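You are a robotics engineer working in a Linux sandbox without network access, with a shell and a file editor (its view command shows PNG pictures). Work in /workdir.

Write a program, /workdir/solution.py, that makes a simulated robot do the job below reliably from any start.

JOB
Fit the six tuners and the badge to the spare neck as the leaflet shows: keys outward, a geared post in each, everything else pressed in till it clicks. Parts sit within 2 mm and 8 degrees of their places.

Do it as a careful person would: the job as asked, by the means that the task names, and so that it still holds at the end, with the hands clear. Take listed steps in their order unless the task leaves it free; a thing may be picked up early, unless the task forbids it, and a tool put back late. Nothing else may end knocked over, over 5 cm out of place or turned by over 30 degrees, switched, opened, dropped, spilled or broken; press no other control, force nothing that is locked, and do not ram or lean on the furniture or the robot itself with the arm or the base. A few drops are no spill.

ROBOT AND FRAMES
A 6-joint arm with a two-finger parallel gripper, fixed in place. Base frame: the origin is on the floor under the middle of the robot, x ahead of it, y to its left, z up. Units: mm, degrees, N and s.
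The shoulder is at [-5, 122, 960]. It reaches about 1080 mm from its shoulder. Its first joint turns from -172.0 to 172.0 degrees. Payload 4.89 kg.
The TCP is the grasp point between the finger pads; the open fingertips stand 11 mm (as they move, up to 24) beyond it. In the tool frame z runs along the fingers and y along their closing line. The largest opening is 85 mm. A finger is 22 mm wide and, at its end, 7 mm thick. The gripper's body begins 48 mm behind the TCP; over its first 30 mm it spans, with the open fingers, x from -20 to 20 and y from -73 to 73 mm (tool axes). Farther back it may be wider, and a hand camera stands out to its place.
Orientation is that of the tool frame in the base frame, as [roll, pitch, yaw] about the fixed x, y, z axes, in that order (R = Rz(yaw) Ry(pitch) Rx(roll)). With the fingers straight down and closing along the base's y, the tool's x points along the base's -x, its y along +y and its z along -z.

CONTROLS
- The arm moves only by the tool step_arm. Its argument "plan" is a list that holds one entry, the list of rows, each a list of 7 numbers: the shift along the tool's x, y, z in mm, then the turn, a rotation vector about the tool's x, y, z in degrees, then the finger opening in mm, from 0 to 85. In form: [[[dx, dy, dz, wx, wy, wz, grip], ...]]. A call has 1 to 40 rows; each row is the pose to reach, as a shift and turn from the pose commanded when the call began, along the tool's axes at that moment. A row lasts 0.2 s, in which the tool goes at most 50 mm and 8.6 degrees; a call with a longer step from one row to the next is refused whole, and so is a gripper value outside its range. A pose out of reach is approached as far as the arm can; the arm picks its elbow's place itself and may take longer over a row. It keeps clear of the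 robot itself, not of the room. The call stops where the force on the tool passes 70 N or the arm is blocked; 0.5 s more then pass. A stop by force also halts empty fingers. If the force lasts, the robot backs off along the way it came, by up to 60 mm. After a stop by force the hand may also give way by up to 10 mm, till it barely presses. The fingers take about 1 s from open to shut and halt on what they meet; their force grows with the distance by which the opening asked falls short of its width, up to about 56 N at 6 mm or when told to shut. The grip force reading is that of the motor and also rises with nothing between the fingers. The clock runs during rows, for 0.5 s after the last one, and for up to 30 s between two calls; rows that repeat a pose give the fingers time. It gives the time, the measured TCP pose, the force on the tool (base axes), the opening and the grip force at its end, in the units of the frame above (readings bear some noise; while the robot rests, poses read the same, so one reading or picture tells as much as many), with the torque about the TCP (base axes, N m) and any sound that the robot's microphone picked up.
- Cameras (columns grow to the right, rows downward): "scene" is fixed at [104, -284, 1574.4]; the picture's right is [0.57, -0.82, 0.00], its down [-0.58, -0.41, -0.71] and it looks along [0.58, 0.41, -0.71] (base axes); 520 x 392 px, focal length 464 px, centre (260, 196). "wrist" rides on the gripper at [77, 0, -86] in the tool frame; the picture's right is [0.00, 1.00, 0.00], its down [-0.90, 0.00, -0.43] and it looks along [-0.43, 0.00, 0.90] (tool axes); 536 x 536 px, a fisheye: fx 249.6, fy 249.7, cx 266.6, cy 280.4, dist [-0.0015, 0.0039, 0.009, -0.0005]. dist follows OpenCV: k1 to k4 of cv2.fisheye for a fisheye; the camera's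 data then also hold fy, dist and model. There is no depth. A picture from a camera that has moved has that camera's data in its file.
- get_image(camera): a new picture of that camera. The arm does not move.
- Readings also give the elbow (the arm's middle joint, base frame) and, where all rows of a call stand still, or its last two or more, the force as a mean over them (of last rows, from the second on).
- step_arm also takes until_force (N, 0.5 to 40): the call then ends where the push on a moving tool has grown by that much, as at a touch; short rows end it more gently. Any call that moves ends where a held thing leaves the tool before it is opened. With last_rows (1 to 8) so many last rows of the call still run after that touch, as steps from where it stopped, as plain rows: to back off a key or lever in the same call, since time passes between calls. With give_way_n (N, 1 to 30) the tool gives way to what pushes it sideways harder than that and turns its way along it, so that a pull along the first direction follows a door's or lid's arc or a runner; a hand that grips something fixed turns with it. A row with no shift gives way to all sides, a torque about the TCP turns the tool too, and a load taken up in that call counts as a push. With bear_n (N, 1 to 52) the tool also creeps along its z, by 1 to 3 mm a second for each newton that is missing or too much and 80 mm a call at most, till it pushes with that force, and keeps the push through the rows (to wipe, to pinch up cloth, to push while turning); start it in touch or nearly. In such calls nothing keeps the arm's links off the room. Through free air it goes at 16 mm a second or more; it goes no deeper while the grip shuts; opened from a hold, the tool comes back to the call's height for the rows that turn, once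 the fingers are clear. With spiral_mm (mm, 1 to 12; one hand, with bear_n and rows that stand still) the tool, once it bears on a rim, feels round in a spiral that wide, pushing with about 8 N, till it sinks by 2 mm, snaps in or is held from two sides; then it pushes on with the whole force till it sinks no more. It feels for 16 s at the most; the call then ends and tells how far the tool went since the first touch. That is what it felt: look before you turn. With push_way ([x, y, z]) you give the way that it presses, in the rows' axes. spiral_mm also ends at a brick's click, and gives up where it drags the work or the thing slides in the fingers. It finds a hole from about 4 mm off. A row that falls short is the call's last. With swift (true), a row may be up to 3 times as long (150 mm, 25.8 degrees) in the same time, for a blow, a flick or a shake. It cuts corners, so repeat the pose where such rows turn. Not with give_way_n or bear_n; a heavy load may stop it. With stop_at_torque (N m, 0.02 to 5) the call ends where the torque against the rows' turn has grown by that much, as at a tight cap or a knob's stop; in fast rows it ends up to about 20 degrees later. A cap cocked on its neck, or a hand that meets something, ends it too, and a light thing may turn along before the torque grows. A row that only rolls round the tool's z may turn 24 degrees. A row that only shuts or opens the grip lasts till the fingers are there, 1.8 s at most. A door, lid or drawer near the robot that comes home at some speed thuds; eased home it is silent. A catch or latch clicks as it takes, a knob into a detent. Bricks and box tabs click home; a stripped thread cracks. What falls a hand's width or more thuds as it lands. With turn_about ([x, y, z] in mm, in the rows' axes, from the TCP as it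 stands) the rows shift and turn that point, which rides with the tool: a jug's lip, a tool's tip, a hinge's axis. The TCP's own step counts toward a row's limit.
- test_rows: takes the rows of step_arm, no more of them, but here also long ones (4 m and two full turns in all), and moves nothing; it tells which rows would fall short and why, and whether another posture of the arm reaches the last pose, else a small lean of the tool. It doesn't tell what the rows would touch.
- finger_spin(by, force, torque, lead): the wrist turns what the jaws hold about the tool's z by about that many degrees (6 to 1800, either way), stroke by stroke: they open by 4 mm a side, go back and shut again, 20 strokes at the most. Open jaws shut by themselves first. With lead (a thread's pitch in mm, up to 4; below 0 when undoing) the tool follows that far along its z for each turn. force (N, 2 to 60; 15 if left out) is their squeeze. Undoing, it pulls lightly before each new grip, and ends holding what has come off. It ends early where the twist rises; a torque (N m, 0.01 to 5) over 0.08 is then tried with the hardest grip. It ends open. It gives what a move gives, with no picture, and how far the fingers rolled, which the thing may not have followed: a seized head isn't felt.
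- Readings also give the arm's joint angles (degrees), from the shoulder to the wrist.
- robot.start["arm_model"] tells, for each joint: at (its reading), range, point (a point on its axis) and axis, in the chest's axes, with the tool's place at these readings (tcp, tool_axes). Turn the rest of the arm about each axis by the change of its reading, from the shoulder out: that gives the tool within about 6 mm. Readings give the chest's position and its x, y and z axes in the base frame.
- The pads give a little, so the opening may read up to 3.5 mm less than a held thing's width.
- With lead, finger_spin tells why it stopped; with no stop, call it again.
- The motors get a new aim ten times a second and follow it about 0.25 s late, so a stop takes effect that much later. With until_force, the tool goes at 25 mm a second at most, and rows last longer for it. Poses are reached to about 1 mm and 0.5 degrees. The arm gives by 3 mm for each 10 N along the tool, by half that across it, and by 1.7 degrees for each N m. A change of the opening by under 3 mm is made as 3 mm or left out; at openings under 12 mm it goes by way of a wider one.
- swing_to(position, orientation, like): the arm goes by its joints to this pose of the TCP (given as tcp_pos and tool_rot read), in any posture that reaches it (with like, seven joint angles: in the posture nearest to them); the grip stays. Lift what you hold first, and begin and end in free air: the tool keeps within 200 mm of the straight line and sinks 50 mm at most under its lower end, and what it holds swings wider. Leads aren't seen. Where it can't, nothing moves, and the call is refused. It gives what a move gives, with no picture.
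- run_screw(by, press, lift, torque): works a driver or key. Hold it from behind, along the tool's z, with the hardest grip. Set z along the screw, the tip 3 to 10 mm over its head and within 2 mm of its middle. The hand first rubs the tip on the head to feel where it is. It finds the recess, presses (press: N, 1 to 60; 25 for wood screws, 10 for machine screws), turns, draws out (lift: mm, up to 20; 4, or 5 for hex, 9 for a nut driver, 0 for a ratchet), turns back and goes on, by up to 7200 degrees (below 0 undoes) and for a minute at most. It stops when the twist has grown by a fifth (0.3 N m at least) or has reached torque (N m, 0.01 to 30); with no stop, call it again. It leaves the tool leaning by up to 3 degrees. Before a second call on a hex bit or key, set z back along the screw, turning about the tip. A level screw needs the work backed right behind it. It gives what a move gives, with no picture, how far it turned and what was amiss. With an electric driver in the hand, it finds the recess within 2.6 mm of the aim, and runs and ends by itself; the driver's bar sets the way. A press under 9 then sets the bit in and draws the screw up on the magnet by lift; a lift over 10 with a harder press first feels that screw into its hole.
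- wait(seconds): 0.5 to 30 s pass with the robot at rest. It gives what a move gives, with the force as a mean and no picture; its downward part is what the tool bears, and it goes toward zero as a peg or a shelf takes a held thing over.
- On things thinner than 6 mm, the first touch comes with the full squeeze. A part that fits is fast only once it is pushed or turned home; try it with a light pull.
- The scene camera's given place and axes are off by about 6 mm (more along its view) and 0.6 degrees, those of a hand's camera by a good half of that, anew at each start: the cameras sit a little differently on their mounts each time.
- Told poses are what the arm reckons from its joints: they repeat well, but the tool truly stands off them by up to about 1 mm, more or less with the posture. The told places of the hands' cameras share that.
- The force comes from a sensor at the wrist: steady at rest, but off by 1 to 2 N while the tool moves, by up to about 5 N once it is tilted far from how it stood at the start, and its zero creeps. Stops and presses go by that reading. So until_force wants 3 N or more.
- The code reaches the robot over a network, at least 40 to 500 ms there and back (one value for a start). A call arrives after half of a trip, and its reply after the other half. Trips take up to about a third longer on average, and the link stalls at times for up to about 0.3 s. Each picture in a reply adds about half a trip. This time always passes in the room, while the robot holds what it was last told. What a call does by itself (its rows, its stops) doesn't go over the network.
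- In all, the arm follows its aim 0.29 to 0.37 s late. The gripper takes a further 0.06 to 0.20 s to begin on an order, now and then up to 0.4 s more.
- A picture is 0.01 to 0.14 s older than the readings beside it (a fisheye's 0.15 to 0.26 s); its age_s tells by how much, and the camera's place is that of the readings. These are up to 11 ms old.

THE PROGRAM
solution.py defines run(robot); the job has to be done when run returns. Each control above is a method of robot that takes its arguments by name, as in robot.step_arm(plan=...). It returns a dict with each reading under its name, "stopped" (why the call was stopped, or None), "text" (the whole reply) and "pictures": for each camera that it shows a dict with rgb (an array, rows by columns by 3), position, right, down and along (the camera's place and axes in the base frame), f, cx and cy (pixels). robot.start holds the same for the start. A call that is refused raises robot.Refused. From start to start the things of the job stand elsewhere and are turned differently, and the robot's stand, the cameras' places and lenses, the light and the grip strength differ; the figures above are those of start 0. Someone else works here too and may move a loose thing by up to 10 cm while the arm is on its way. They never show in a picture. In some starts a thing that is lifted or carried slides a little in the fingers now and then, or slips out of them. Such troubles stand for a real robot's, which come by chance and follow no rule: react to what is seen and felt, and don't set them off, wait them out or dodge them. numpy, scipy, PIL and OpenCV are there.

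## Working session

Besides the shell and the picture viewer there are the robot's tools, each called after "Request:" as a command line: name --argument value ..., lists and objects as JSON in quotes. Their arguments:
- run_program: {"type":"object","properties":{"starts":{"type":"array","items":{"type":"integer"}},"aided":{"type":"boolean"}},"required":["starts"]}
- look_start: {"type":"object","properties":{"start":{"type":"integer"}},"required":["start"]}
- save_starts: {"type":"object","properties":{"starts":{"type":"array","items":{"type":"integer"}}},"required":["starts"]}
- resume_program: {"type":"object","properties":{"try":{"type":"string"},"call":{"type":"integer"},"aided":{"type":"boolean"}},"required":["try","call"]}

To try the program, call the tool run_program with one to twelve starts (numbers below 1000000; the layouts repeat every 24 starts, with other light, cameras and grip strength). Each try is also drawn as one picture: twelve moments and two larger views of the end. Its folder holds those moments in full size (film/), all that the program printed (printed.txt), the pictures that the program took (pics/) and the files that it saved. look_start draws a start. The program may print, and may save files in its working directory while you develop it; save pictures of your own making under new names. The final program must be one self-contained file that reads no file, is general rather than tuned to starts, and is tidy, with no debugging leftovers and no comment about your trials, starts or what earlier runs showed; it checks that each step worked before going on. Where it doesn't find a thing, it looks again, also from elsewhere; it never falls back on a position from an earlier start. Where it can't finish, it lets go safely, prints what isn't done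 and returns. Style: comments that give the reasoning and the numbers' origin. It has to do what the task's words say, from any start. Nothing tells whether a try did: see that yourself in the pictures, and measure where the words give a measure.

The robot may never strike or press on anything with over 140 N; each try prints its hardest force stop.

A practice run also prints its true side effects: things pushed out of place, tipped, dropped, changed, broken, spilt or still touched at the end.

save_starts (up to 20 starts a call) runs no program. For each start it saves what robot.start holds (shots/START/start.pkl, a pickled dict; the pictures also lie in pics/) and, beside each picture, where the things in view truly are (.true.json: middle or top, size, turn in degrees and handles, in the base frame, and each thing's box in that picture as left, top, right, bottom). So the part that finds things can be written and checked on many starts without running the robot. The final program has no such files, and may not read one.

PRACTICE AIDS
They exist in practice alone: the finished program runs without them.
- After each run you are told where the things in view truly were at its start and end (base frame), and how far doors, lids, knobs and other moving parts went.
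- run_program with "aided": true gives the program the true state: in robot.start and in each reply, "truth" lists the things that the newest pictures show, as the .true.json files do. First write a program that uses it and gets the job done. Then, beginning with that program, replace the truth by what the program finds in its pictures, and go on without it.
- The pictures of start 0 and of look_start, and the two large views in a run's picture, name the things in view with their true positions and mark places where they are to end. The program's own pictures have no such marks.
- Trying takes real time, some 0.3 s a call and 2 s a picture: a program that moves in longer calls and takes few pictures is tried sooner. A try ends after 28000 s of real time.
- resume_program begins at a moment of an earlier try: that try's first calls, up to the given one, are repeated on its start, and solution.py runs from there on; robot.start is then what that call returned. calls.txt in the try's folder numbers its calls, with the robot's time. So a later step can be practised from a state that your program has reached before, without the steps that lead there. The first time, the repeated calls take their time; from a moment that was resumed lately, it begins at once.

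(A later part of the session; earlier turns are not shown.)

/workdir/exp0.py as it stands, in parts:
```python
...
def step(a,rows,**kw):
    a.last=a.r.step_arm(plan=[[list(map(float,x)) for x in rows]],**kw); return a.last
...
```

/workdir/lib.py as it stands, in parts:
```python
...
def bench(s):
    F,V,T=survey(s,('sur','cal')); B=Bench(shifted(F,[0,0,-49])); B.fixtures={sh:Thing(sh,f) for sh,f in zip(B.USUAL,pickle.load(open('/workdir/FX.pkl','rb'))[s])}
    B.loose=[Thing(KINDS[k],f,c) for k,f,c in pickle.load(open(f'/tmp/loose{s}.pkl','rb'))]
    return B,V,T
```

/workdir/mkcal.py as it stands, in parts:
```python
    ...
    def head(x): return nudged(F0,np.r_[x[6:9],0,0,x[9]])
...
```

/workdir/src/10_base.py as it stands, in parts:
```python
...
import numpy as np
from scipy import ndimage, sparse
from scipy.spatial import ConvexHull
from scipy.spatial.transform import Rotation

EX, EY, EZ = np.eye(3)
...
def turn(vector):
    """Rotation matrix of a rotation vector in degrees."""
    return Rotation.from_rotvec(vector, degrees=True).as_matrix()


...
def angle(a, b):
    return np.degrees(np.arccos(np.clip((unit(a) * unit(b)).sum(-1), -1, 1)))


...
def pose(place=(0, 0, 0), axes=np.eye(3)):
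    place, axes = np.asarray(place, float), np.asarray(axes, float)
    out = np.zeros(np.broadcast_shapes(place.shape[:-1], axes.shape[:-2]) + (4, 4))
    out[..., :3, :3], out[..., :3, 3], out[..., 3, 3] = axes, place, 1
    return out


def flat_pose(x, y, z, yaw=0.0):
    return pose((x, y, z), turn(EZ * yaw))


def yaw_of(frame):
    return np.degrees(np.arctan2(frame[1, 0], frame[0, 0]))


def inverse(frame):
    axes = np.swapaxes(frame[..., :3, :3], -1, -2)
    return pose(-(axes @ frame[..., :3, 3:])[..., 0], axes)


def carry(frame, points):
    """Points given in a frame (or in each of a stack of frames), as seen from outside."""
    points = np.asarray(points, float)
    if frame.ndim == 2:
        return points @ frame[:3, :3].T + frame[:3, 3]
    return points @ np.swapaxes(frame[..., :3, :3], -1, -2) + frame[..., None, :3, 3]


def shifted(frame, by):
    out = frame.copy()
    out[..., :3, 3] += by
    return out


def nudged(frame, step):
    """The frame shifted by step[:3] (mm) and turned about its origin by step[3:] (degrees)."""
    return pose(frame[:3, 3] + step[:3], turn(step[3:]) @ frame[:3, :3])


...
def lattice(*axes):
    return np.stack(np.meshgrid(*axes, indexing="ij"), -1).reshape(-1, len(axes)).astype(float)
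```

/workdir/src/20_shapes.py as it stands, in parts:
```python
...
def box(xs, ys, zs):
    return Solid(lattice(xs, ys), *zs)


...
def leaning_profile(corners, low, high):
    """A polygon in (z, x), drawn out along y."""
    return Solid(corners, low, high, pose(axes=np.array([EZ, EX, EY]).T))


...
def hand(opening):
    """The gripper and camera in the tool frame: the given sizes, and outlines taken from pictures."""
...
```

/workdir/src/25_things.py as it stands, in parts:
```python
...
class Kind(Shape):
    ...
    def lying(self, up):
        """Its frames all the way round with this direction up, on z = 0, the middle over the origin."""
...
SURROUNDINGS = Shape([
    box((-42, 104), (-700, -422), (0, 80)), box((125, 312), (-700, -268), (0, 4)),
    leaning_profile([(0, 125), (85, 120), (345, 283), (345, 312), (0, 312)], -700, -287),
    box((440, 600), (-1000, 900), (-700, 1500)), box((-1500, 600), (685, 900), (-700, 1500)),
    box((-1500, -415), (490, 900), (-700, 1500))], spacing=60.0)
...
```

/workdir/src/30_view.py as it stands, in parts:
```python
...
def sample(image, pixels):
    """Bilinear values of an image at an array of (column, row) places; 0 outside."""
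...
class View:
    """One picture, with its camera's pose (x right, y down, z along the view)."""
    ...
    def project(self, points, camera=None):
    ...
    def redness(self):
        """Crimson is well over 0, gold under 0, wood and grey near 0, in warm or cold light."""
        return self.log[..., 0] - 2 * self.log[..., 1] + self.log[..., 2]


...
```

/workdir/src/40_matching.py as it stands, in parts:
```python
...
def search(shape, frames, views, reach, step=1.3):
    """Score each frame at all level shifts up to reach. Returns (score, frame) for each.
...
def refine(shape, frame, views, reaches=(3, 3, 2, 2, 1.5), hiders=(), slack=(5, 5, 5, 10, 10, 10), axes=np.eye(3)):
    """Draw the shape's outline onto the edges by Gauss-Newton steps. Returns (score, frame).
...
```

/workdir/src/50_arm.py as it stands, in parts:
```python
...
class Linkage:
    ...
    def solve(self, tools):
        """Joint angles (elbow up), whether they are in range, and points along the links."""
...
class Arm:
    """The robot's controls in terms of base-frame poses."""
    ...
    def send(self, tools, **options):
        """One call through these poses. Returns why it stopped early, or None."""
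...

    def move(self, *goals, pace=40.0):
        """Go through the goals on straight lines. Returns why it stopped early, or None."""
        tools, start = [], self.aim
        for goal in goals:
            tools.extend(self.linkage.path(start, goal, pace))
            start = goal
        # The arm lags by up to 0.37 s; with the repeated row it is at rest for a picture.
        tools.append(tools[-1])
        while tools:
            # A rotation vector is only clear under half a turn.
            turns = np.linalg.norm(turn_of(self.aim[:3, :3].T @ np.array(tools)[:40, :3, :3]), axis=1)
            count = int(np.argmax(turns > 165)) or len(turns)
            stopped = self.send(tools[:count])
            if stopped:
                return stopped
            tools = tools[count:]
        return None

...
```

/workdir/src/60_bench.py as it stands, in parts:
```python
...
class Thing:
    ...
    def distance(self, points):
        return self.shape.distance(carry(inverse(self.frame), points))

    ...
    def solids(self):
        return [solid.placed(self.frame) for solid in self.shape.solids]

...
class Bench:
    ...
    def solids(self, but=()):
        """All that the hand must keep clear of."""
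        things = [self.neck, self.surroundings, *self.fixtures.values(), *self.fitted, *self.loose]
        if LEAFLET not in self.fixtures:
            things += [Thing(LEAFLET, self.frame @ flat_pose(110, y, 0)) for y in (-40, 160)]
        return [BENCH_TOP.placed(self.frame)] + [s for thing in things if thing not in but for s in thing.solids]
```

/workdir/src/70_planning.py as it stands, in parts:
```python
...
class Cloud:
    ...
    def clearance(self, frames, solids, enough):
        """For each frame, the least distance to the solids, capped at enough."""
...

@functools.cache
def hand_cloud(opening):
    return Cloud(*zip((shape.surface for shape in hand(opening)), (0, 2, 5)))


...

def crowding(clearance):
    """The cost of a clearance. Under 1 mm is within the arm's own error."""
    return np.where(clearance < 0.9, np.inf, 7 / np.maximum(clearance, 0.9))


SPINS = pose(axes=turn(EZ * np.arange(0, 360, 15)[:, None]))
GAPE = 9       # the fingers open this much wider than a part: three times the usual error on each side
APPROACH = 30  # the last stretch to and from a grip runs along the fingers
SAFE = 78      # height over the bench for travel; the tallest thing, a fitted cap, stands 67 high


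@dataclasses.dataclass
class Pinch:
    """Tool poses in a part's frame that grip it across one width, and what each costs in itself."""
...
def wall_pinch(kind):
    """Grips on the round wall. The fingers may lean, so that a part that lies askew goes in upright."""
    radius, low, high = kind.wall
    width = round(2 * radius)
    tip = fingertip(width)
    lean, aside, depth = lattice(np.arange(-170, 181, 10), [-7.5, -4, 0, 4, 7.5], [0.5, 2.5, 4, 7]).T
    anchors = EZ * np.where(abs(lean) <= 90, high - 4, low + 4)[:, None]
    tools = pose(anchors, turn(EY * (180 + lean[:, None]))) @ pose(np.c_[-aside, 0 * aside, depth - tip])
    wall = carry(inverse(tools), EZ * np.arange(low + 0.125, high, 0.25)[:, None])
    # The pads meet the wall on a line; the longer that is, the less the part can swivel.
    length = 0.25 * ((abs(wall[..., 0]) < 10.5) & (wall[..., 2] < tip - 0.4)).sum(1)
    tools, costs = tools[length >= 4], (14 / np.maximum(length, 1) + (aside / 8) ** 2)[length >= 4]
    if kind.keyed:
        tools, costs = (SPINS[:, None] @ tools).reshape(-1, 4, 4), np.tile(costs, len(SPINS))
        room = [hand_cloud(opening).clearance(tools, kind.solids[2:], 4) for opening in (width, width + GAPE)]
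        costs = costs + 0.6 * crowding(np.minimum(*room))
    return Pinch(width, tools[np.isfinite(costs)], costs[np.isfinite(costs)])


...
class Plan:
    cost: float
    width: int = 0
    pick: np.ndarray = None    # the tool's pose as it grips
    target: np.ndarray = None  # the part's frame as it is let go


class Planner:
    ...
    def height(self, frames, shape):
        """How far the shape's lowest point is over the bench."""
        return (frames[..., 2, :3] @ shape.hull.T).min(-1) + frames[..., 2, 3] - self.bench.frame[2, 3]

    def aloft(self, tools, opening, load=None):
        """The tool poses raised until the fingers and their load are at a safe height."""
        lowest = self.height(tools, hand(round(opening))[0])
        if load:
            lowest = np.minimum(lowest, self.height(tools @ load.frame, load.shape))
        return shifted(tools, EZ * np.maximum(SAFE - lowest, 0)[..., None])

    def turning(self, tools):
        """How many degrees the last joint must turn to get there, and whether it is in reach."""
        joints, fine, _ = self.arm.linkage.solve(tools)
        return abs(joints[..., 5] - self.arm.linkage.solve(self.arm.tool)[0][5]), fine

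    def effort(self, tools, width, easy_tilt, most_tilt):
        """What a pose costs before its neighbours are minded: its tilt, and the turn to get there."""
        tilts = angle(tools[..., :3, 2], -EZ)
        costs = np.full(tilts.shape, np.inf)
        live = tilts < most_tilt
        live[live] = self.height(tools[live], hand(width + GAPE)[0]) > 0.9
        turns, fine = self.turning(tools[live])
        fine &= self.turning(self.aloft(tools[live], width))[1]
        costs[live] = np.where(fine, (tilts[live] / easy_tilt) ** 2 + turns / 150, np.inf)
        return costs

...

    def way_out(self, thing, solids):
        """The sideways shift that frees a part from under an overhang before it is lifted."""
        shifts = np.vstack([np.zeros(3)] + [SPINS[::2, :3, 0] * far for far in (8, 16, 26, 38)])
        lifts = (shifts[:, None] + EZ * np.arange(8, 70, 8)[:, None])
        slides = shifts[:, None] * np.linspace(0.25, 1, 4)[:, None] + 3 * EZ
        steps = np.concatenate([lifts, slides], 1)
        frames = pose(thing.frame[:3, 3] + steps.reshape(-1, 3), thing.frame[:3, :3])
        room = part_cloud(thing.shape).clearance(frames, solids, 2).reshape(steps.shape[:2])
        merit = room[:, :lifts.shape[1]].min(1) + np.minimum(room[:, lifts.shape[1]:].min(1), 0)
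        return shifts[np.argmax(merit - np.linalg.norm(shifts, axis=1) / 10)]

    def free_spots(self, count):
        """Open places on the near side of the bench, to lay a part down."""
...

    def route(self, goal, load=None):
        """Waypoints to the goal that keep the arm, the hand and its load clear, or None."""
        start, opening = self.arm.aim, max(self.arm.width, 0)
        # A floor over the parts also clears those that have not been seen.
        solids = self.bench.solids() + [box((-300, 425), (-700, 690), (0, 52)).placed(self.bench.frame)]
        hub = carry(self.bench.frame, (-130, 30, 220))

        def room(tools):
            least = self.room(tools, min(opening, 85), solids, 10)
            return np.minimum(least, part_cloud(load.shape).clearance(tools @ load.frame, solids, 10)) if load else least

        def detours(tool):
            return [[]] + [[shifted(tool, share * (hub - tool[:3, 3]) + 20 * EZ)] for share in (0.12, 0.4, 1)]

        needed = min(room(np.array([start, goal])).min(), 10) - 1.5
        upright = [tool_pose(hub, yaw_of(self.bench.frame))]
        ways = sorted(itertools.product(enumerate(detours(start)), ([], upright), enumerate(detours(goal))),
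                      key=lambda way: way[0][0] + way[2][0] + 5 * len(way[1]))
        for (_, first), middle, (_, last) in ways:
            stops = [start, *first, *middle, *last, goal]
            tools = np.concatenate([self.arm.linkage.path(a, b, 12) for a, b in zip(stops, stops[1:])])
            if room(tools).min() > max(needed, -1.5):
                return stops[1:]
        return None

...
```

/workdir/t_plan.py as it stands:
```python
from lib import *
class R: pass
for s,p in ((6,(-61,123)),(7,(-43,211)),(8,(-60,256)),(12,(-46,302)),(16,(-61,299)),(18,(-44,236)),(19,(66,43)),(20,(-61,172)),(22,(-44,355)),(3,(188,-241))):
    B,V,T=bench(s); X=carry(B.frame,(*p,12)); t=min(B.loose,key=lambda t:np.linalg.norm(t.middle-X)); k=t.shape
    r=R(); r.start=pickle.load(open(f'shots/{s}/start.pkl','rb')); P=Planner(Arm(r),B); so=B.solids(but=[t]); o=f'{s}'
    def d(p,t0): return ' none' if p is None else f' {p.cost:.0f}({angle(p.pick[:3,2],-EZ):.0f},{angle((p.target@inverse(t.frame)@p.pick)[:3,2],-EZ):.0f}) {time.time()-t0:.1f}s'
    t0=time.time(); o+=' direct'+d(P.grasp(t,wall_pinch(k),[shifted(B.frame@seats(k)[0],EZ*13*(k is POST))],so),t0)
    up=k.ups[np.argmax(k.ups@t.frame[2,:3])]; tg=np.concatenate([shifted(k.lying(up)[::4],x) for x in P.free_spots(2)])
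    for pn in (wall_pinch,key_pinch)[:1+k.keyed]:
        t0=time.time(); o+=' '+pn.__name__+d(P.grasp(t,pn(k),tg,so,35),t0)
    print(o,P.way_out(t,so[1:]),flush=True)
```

View /workdir/v/a.png

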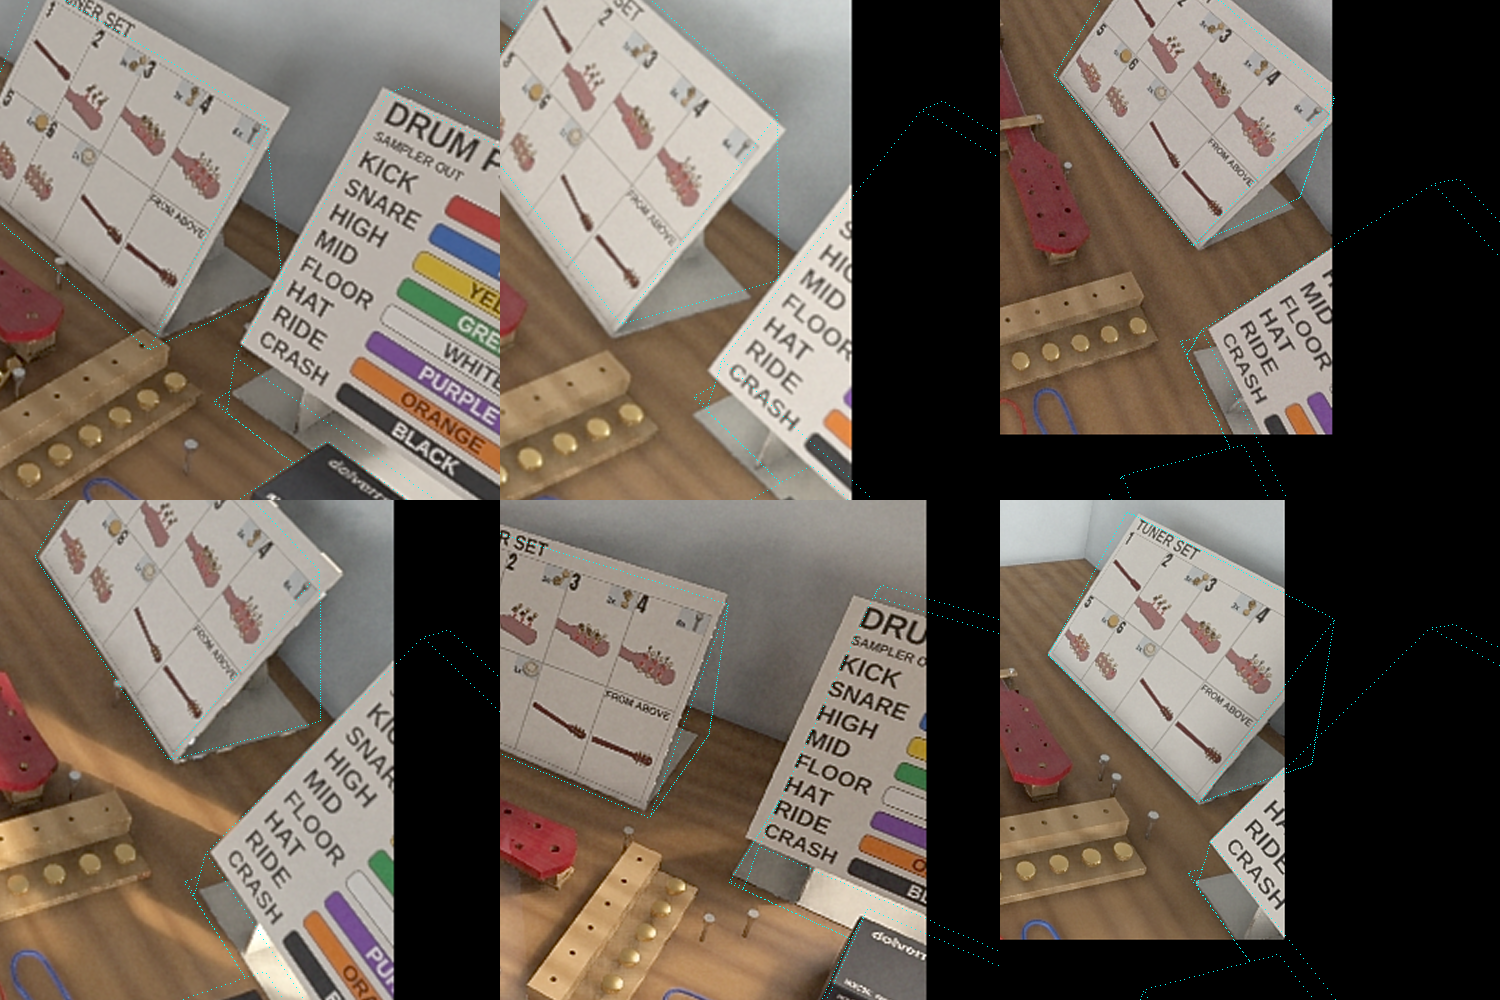

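```bash
cd /workdir; export OMP_NUM_THREADS=1 OPENBLAS_NUM_THREADS=1; python - <<'E'
s=open('src/25_things.py').read()
s=s.replace('''box((125, 312), (-700, -268), (0, 4)),
    leaning_profile([(0, 125), (85, 120), (345, 283), (345, 312), (0, 312)], -700, -287),
''','''box((128, 312), (-700, -271), (0, 4)),
    leaning_profile([(76, 124), (70, 134), (338, 294), (345, 280)], -700, -271), box((128, 312), (-700, -335), (0, 80)),
''')
open('src/25_things.py','w').write(s)
E
cat > t_a.py <<'E'
from lib import *
class R: pass
for s,p in ((3,(188,-241)),):
    B,V,T=bench(s); X=carry(B.frame,(*p,12)); t=min(B.loose,key=lambda t:np.linalg.norm(t.middle-X)); k=t.shape
    r=R(); r.start=pickle.load(open(f'shots/{s}/start.pkl','rb')); P=Planner(Arm(r),B); so=B.solids(but=[t])
    pn=wall_pinch(k); picks=(t.frame@(SPINS[:1] if k.keyed else SPINS)@pn.tools[:,None]).reshape(-1,4,4)
    ok=(angle(picks[:,:3,2],-EZ)<70)&(P.height(picks,hand(pn.width+5)[0])>0); picks=picks[ok]
    fine=P.arm.linkage.solve(picks)[1]
    for gape in (9,):
        room=P.room(picks,pn.width+gape,so,7); o=np.argsort(-room)[:14]
        for i in o:
            lim=[hand_cloud(pn.width+gape).clearance(picks[i:i+1],[x],7)[0] for x in so]
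            back=picks[i:i+1]@pose(-30*EZ)
            print('  ',gape,'%.1f'%room[i],B.frame[:3,:3].T@picks[i,:3,2]*10,B.frame[:3,:3].T@picks[i,:3,0]*10,[(j,round(float(l),1)) for j,l in enumerate(lim) if l<3],'aloft',P.room(back,22,so,7),P.room(P.aloft(back,13),22,so,7),P.room(shifted(picks[i:i+1],25*EZ),13,so,7))
    print([(type(x.shape).__name__,len(x.solids)) for x in [B.neck,B.surroundings,*B.fixtures.values()]])
E
python t_a.py;  python t_plan.py | tail -1
```

```text
   9 -1.2 [ 6.8 -4.  -6.2] [ 5.4 -3.   7.8] [(26, -1.2)] aloft [7.] [7.] [7.]
   9 -1.8 [ 6.8 -4.  -6.2] [ 5.4 -3.   7.8] [(26, -1.8)] aloft [7.] [7.] [7.]
   9 -1.8 [ 6.8 -4.  -6.2] [ 5.4 -3.   7.8] [(26, -1.8)] aloft [7.] [7.] [7.]
   9 -2.0 [ 6.8 -4.  -6.2] [ 5.4 -3.   7.8] [(17, 1.3), (26, -2.0)] aloft [7.] [7.] [5.9]
   9 -2.1 [ 6.8 -4.  -6.2] [ 5.4 -3.   7.8] [(17, 2.4), (26, -2.1)] aloft [7.] [7.] [7.]
   9 -2.3 [ 6.8 -4.  -6.2] [ 5.4 -3.   7.8] [(26, -2.3)] aloft [7.] [7.] [7.]
   9 -2.5 [ 6.8 -4.  -6.2] [ 5.4 -3.   7.8] [(17, 2.6), (26, -2.5)] aloft [7.] [7.] [7.]
   9 -2.6 [ 6.8 -4.  -6.2] [ 5.4 -3.   7.8] [(17, 0.4), (26, -2.6)] aloft [7.] [7.] [5.1]
   9 -2.9 [ 6.8 -4.  -6.2] [ 5.4 -3.   7.8] [(26, -2.9)] aloft [7.] [7.] [7.]
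   9 -3.0 [ 5.7 -3.4 -7.5] [ 6.5 -3.6  6.6] [(17, 1.4), (26, -3.0)] aloft [7.] [7.] [6.1]
   9 -3.1 [ 6.8 -4.  -6.2] [ 5.4 -3.   7.8] [(26, -3.1)] aloft [7.] [7.] [7.]
   9 -3.1 [ 6.8 -4.  -6.2] [ 5.4 -3.   7.8] [(17, 1.4), (26, -3.1)] aloft [7.] [7.] [6.2]
   9 -3.1 [ 5.5 -5.6 -6.2] [-4.4  4.3 -7.9] [(23, -3.1), (26, -16.8)] aloft [-3.7] [4.6] [-7.]
   9 -3.2 [ 5.7 -3.4 -7.5] [-6.5  3.6 -6.6] [(17, 1.4), (23, -3.2), (26, -3.0)] aloft [7.] [7.] [6.1]
[('Shape', 14), ('Shape', 7), ('Holder', 1), ('Holder', 2), ('Holder', 1), ('Shape', 1)]
3 direct none wall_pinch none [0. 0. 0.]
```

```bash
cd /workdir; python - <<'E'
s=open('src/70_planning.py').read()
a=s.index('@functools.cache\ndef key_pinch'); b=s.index('@dataclasses.dataclass\nclass Plan:')
s=s[:a]+s[b:]
s=s.replace('''def crowding(clearance):
    """The cost of a clearance. Under 1 mm is within the arm's own error."""
    return np.where(clearance < 0.9, np.inf, 7 / np.maximum(clearance, 0.9))
''','''def crowding(clearance):
    """The cost of a clearance. Under 1 mm, the arm's own error, the fingers may graze: a last resort."""
    return np.where(clearance < GRAZE, np.inf, 7 / np.maximum(clearance, 1) + 20 * np.maximum(1 - clearance, 0))
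''')
s=s.replace('''SAFE = 78 ''','''GRAZE = -1.5   # the arm gives this much under a push of 5 to 10 N
SAFE = 78 ''')
s=s.replace('''        costs = costs + 0.6 * crowding(np.minimum(*room))
    return Pinch(width, tools[np.isfinite(costs)], costs[np.isfinite(costs)])''','''        room = np.minimum(*room)
        tools, costs = tools[room > 1], (costs + 0.6 * crowding(room))[room > 1]
    return Pinch(width, tools, costs)''')
a=s.index('    def effort('); b=s.index('    def way_out(')
s=s[:a]+'''    def effort(self, tools, width, easy_tilt):
        """What a pose costs before its neighbours are minded: its tilt, and the turn to get there."""
        tilts = angle(tools[..., :3, 2], -EZ)
        costs = np.full(tilts.shape, np.inf)
        # Tilted further, the gripper's body would come down on the bench.
        live = tilts < 63
        live[live] = self.height(tools[live], hand(width + GAPE)[0]) > 0.9
        turns, fine = self.turning(tools[live])
        fine &= self.turning(self.aloft(tools[live], width))[1]
        costs[live] = np.where(fine, (tilts[live] / easy_tilt) ** 2 + turns / 150, np.inf)
        return costs

    def crowded(self, tools, costs, width, solids):
        """These costs, with that of the room round the fingers: open, shut, and on their ways in and out."""
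        live = np.isfinite(costs)
        tools, least = tools[live], np.full(live.sum(), 7.0)
        back = tools @ pose(-APPROACH * EZ)
        for poses, opening in ((tools, width + GAPE), (tools, width), (back, width + GAPE),
                               (self.aloft(back, width), width + GAPE), (shifted(tools, 25 * EZ), width)):
            fits = least > GRAZE
            if fits.any():
                least[fits] = np.minimum(least[fits], self.room(poses[fits], opening, solids, 7))
        costs = costs.copy()
        costs[live] += crowding(least)
        return costs

    def grasp(self, thing, targets, easy_tilt=15):
        """The best grip that takes the thing from where it lies to one of the target frames."""
        kind, solids = thing.shape, self.bench.solids(but=[thing])
        pinch, spins = wall_pinch(kind), SPINS[:1] if kind.keyed else SPINS
        picks = thing.frame @ spins @ pinch.tools[:, None]
        pick_costs = self.effort(picks, pinch.width, 35)
        usable = np.isfinite(pick_costs.min(1))
        picks, pick_costs, own = picks[usable], pick_costs[usable], pinch.costs[usable]
        targets = (np.array(targets)[:, None] @ spins).reshape(-1, 4, 4)
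        places = targets @ pinch.tools[usable, None]
        place_costs = self.effort(places, pinch.width, easy_tilt)
        # Clearances are slow to work out, so the grips are tried in order of their lower bounds.
        bounds = own + pick_costs.min(1) + place_costs.min(1) + 2 * crowding(7)
        order, size, best = np.argsort(bounds), 240 // len(spins), Plan()
        for batch in (order[k:k + size] for k in range(0, len(order), size)):
            if bounds[batch[0]] >= best.cost:
                break
            here = self.crowded(picks[batch], pick_costs[batch], pinch.width, solids)
            so_far = (own[batch] + here.min(1))[:, None] + place_costs[batch]
            worth = (so_far + crowding(7) < best.cost) & (so_far <= np.sort(so_far)[:, :24].max(1, keepdims=True))
            totals = self.crowded(places[batch], np.where(worth, so_far, np.inf), pinch.width, solids)
            k, j = np.unravel_index(totals.argmin(), totals.shape)
            if totals[k, j] < best.cost:
                pick = picks[batch[k], here[k].argmin()]
                best = Plan(totals[k, j], pick, places[batch[k], j] @ inverse(pick) @ thing.frame)
        return best

    def placing(self, load, targets, easy_tilt=15):
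        """The best of the target frames for a part that is in the hand already."""
        width = wall_pinch(load.shape).width
        targets = (np.array(targets)[:, None] @ (SPINS[:1] if load.shape.keyed else SPINS)).reshape(-1, 4, 4)
        tools = targets @ inverse(load.frame)
        costs = self.crowded(tools, self.effort(tools, width, easy_tilt), width, self.bench.solids())
        return Plan(costs.min(), target=targets[costs.argmin()])

'''+s[b:]
s=s.replace('''    cost: float
    width: int = 0
''','''    cost: float = np.inf
''')
s=s.replace('''    def way_out(self, thing, solids):
        """The sideways shift that frees a part from under an overhang before it is lifted."""
''','''    def way_out(self, thing):
        """The sideways shift that frees a part from under an overhang before it is lifted."""
        solids = [solid for other in (self.bench.neck, *self.bench.fitted) for solid in other.solids]
''')
s=s.replace('''    def route(self''','''    def rests(self, kind):
        """Lists of frames in which a part can be set aside, the most upright first."""
        bench, spots = self.bench, self.free_spots(2)
        if kind is POST and RACK in bench.fixtures:
            holes = carry(bench.fixtures[RACK].frame, RACK.sockets[POST])
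            holes = [hole for hole in holes if all(thing.distance(hole + 4 * EZ) > 12 for thing in bench.loose)]
            if holes:
                yield pose(np.array(holes) + 2 * EZ)
        for up in sorted(kind.ups, key=lambda up: -up[2]):
            yield np.concatenate([shifted(kind.lying(up)[::4], spot) for spot in spots])

    def route(self''')
open('src/70_planning.py','w').write(s)

s=open('src/50_arm.py').read()
s=s.replace('def move(self, *goals, pace=40.0):','def move(self, *goals, pace=40.0, **options):').replace('stopped = self.send(tools[:count])','stopped = self.send(tools[:count], **options)')
open('src/50_arm.py','w').write(s)
s=open('src/10_base.py').read()
s=s.replace('from scipy import ndimage, sparse\n','from scipy import ndimage\nfrom scipy.optimize import least_squares\n')
open('src/10_base.py','w').write(s)
E
cat > src/55_neck.py <<'E'


# ---------------------------------------------------------------- finding the neck

BENCH_HEIGHT = 740  # a first guess; the calibration measures it


def find_neck(views):
    """Match the neck's outline to what is crimson. Returns (contrast to its surroundings, frame)."""
    cell = 5
    xs, ys = np.arange(0, 1300, cell), np.arange(-1000, 1100, cell)
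    grid = lattice(xs, ys, [BENCH_HEIGHT + 45]).reshape(len(xs), len(ys), 3)
    # Wood reads under 0.25 in redness, the lacquer over 0.6.
    red = np.mean([np.clip((sample(view.redness(), view.project(grid)) - 0.25) / 0.35, 0, 1) for view in views], 0)
    outline = np.array(NECK_OUTLINE + [(-x, y) for x, y in NECK_OUTLINE[::-1]])
    matches = []
    for yaw in range(-90, 91, 2):
        corners = outline @ turn(EZ * yaw)[:2, :2].T / cell
        origin = 7 - np.floor(corners.min(0)).astype(int)
        inside = np.zeros(np.ceil(corners.max(0)).astype(int) + origin + 8, np.uint8)
        cv2.fillPoly(inside, [np.rint((corners + origin)[:, ::-1] * 16).astype(np.int32)], 1, shift=4)
        around = cv2.dilate(inside, np.ones((11, 11))) - inside
        contrast = cv2.filter2D(red, -1, inside / inside.sum() - around / around.sum(),
                                anchor=origin[::-1].tolist(), borderType=cv2.BORDER_CONSTANT)
        i, j = np.unravel_index(contrast.argmax(), contrast.shape)
        matches.append((contrast[i, j], flat_pose(xs[i], ys[j], BENCH_HEIGHT, yaw)))
    return max(matches, key=lambda match: match[0])


def find_holes(guess, view, reach):
    """The neck's frame as the holes in its head show in one view. Returns (score, frame)."""
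    frames = guess @ np.array([flat_pose(0, 0, 0, yaw) for yaw in range(-5, 6)])
    scores, frames = search(HEAD_HOLES, frames, [view], reach)
    return refine(HEAD_HOLES, frames[scores.argmax()], [view], slack=(5, 5, 5, 1, 1, 3))


def calibrate(views, neck, mount):
    """Solve for the neck's frame and the camera's mount together, from views all round the head.

    Returns (neck, mount), or None if the views do not agree. The views get the new mount.
    """
    holes = np.vstack([BORES, BADGE_HOLE])

    def unpack(step):
        return nudged(neck, np.r_[step[:3], 0, 0, step[3]]), nudged(mount, step[4:])

    def errors(step):
        new_neck, new_mount = unpack(step)
        return np.concatenate([(view.project(carry(new_neck, holes), view.tool @ new_mount) - pixels).ravel()
                               for view, pixels in sightings])

    # The told mount puts the holes up to 15 mm off; the second pass mends views that took a wrong hole.
    for reach in (18, 4):
        found = [(view, *find_holes(neck, view, reach)) for view in views]
        sightings = [(view, view.project(carry(frame, holes))) for view, score, frame in found if score > SEEN]
        if len(sightings) < 5:
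            return None
        solution = least_squares(errors, np.zeros(10), loss="cauchy", f_scale=0.5)
        neck, mount = unpack(solution.x)
        for view in views:
            view.camera = view.tool @ mount
    return (neck, mount) if np.median(abs(solution.fun)) < 0.6 else None
E
cat > t_a.py <<'E'
from lib import *
MF=pickle.load(open('MF.pkl','rb'))
for s in range(24):
    t0=time.time()
    st=pickle.load(open(f'shots/{s}/start.pkl','rb')); M,F,fn=MF[s]; F=shifted(F,[0,0,-49]); L=pickle.load(open(fn,'rb'))
    class R: start=st
    mount=Arm(R).mount
    sc,f=find_neck([View(p) for p in st['pictures'].values()])
    hi=[View(p,T@mount,T,w) for n,p,T,w,tr in L if n=='high']
    sc2,f2=find_neck(hi); d=lambda f:np.r_[(inverse(F)@f)[:3,3],yaw_of(inverse(F)@f)]
    V=[View(p,T@mount,T,w) for n,p,T,w,tr in L if n=='cal']
    sc3,f3=find_holes(f2,V[0],60); f3=flat_pose(*f3[:3,3],yaw_of(f3))
    r=calibrate(V,f3,mount)
    print(s,'%.2f'%sc,d(f),'%.2f'%sc2,d(f2),'%.2f'%sc3,d(f3),r and (d(r[0]),(r[1]-M)[:3,3],r[0][2,3].round(1)),round(time.time()-t0,1),flush=True)
E
export OMP_NUM_THREADS=1 OPENBLAS_NUM_THREADS=1; python t_a.py
```

```text
0 0.64 [-0.3  5.6 -0.4  1.9] 0.78 [-0.3 -9.4 -0.4  1.9] 0.79 [-1.  -3.8 -0.6 -0. ] (array([ 0.,  0.,  0., -0.]), array([-0.1, -0.1, -0.1]), np.float64(740.5)) 3.1
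1 0.48 [-20.1 -14.9  -0.4   2. ] 0.79 [-0.1  0.1 -0.4  2. ] 0.83 [-0.7  1.2  1.7  0.1] (array([ 0., -0.,  0., -0.]), array([-0.1,  0.1, -0. ]), np.float64(740.4)) 3.0
2 0.67 [-9.8 -5.1  0.5  2. ] 0.78 [-4.8 -0.1  0.5  0. ] 0.73 [ 1.8  2.1 -2.5 -0.1] (array([ 0.,  0.,  0., -0.]), array([-0.1, -0.1, -0.1]), np.float64(739.5)) 2.9
3 0.52 [ 5.1 -5.1  0.3  0.2] 0.77 [-4.9 -5.1  0.3  0.2] 0.73 [-3.7 -3.8  2.1  0.5] (array([-0., -0., -0.,  0.]), array([-0.1, -0. ,  0. ]), np.float64(739.7)) 2.1
4 0.45 [0.9 5.2 0.1 1.6] 0.71 [-4.1  5.2  0.1 -0.4] 0.79 [-0.7  0.2  0.9 -0.6] (array([-0., -0.,  0.,  0.]), array([0., 0., 0.]), np.float64(739.9)) 2.2
5 0.73 [-5.  -4.7 -0.  -0.2] 0.78 [ 0.   0.3 -0.  -0.2] 0.76 [ 1.   1.3  1.6 -0.3] (array([-0.,  0.,  0., -0.]), array([-0., -0., -0.]), np.float64(740.0)) 2.2
6 0.65 [-10.1   0.   -0.2  -0.3] 0.78 [ -5.2 -10.   -0.2  -0.3] 0.76 [-2.3 -3.6 -0.1 -0.5] (array([ 0.,  0., -0., -0.]), array([ 0.1, -0.1,  0. ]), np.float64(740.1)) 2.2
7 0.76 [-0.1 -9.1  0.2  1.8] 0.79 [-0.1 -4.1  0.2 -0.2] 0.79 [ 1.3 -1.9  2.3  0. ] (array([-0., -0., -0., -0.]), array([ 0. , -0.1,  0.1]), np.float64(739.8)) 2.3
8 0.66 [-7.2 -2.3  0.2  1.1] 0.81 [-7.2 -2.3  0.2  1.1] 0.79 [-4.   1.7  0.5 -0.1] (array([ 0.,  0., -0.,  0.]), array([ 0.1, -0. ,  0. ]), np.float64(739.8)) 2.4
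9 0.61 [-10.1  -4.7   0.2  -0.3] 0.79 [ 4.8 -9.8  0.2  1.7] 0.78 [ 2.9 -6.3  3.1 -0.3] (array([-0., -0., -0.,  0.]), array([0., 0., 0.]), np.float64(739.8)) 2.4
10 0.69 [  4.9 -10.2   0.1   2. ] 0.78 [-0.1 -0.2  0.1 -0. ] 0.81 [ 2.8 -0.4  1.  -0. ] (array([ 0., -0.,  0.,  0.]), array([-0.,  0., -0.]), np.float64(740.0)) 2.0
11 0.68 [-5.   0.3 -0.4 -0.1] 0.70 [-0.   5.3 -0.4  1.9] 0.80 [-1.9 -0.4 -2.1  0.1] (array([-0.,  0., -0.,  0.]), array([0., 0., 0.]), np.float64(740.4)) 2.2
12 0.64 [-1.5 -9.4  0.2  1.1] 0.80 [2.  1.2 0.2 1.1] 0.71 [ 1.5  2.3 -0.5  0. ] (array([-0.,  0., -0.,  0.]), array([-0.,  0., -0.]), np.float64(739.8)) 2.2
13 0.62 [-4.8 -4.3  0.3  0.5] 0.81 [-1.2 -0.8  0.3  0.5] 0.78 [-4.8  0.7  4.7 -0.6] (array([ 0.,  0., -0.,  0.]), array([0.1, 0. , 0.1]), np.float64(739.7)) 2.3
14 0.59 [ -0.1 -10.3  -0.5   2. ] 0.80 [ 4.9 -5.3 -0.5  2. ] 0.77 [ 3.1 -0.3  1.4  0.4] (array([-0.,  0., -0.,  0.]), array([-0., -0.,  0.]), np.float64(740.5)) 2.3
15 0.79 [-1.2  3.1 -0.4  0.6] 0.79 [-1.1 17.2 -0.4  0.6] 0.74 [-1.9  2.1  5.4 -0.3] (array([-0. , -0. ,  0.1,  0. ]), array([-0., -0.,  0.]), np.float64(740.5)) 2.3
16 0.69 [-9.9 -5.1  0.1  1.7] 0.78 [-9.9 -5.1  0.1 -0.3] 0.80 [-3.3 -3.4 -2.7 -0.4] (array([ 0., -0., -0., -0.]), array([ 0.1, -0.1,  0. ]), np.float64(739.9)) 2.4
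17 0.65 [-0.3 -4.5  0.3  2.6] 0.76 [ 4.4 20.6  0.3  2.6] 0.72 [-1.4  4.8  7.3  0.5] (array([-0.2,  0.4,  0.2,  0.8]), array([ 1. , -1.5,  2.1]), np.float64(739.9)) 2.3
18 0.78 [-7.3 -2.5 -0.2  0.8] 0.82 [-0.2 -2.5 -0.2  0.8] 0.77 [ 1.   0.5 -0.9 -0.4] (array([ 0., -0., -0., -0.]), array([ 0., -0., -0.]), np.float64(740.2)) 2.3
19 0.60 [-14.8 -19.9  -0.3   1.8] 0.74 [ 0.3  5.  -0.3  1.8] 0.80 [ 1.1  1.9 -0.6  0.1] (array([-0.,  0., -0.,  0.]), array([0.1, 0. , 0. ]), np.float64(740.2)) 2.3
20 0.63 [-10.1  -4.8   0.5   2.1] 0.71 [-5.2 10.2  0.5  0.1] 0.77 [-2.8  0.6  1.6  0.3] (array([-0.,  0.,  0.,  0.]), array([0., 0., 0.]), np.float64(739.5)) 2.3
21 0.64 [-0.3  0.3 -0.2  2.2] 0.73 [-0.3  5.3 -0.2  0.2] 0.82 [ 5.   0.2 -1.2 -0.1] (array([-0., -0., -0.,  0.]), array([-0., -0.,  0.]), np.float64(740.1)) 2.3
22 0.55 [-5.2  5.7 -0.2  2. ] 0.77 [-10.2  -4.3  -0.2  -0. ] 0.73 [-5.1 -1.4  3.3 -0.1] (array([ 0., -0.,  0., -0.]), array([0.2, 0. , 0.1]), np.float64(740.2)) 2.4
23 0.66 [-10.2  -5.   -0.3   0.2] 0.80 [-0.2  5.1 -0.3  0.2] 0.69 [ 1.9  5.5  3.2 -0.1] (array([-0.1,  0. , -0.2,  0.2]), array([ 0.6, -0.2,  0.6]), np.float64(740.2)) 2.5
```

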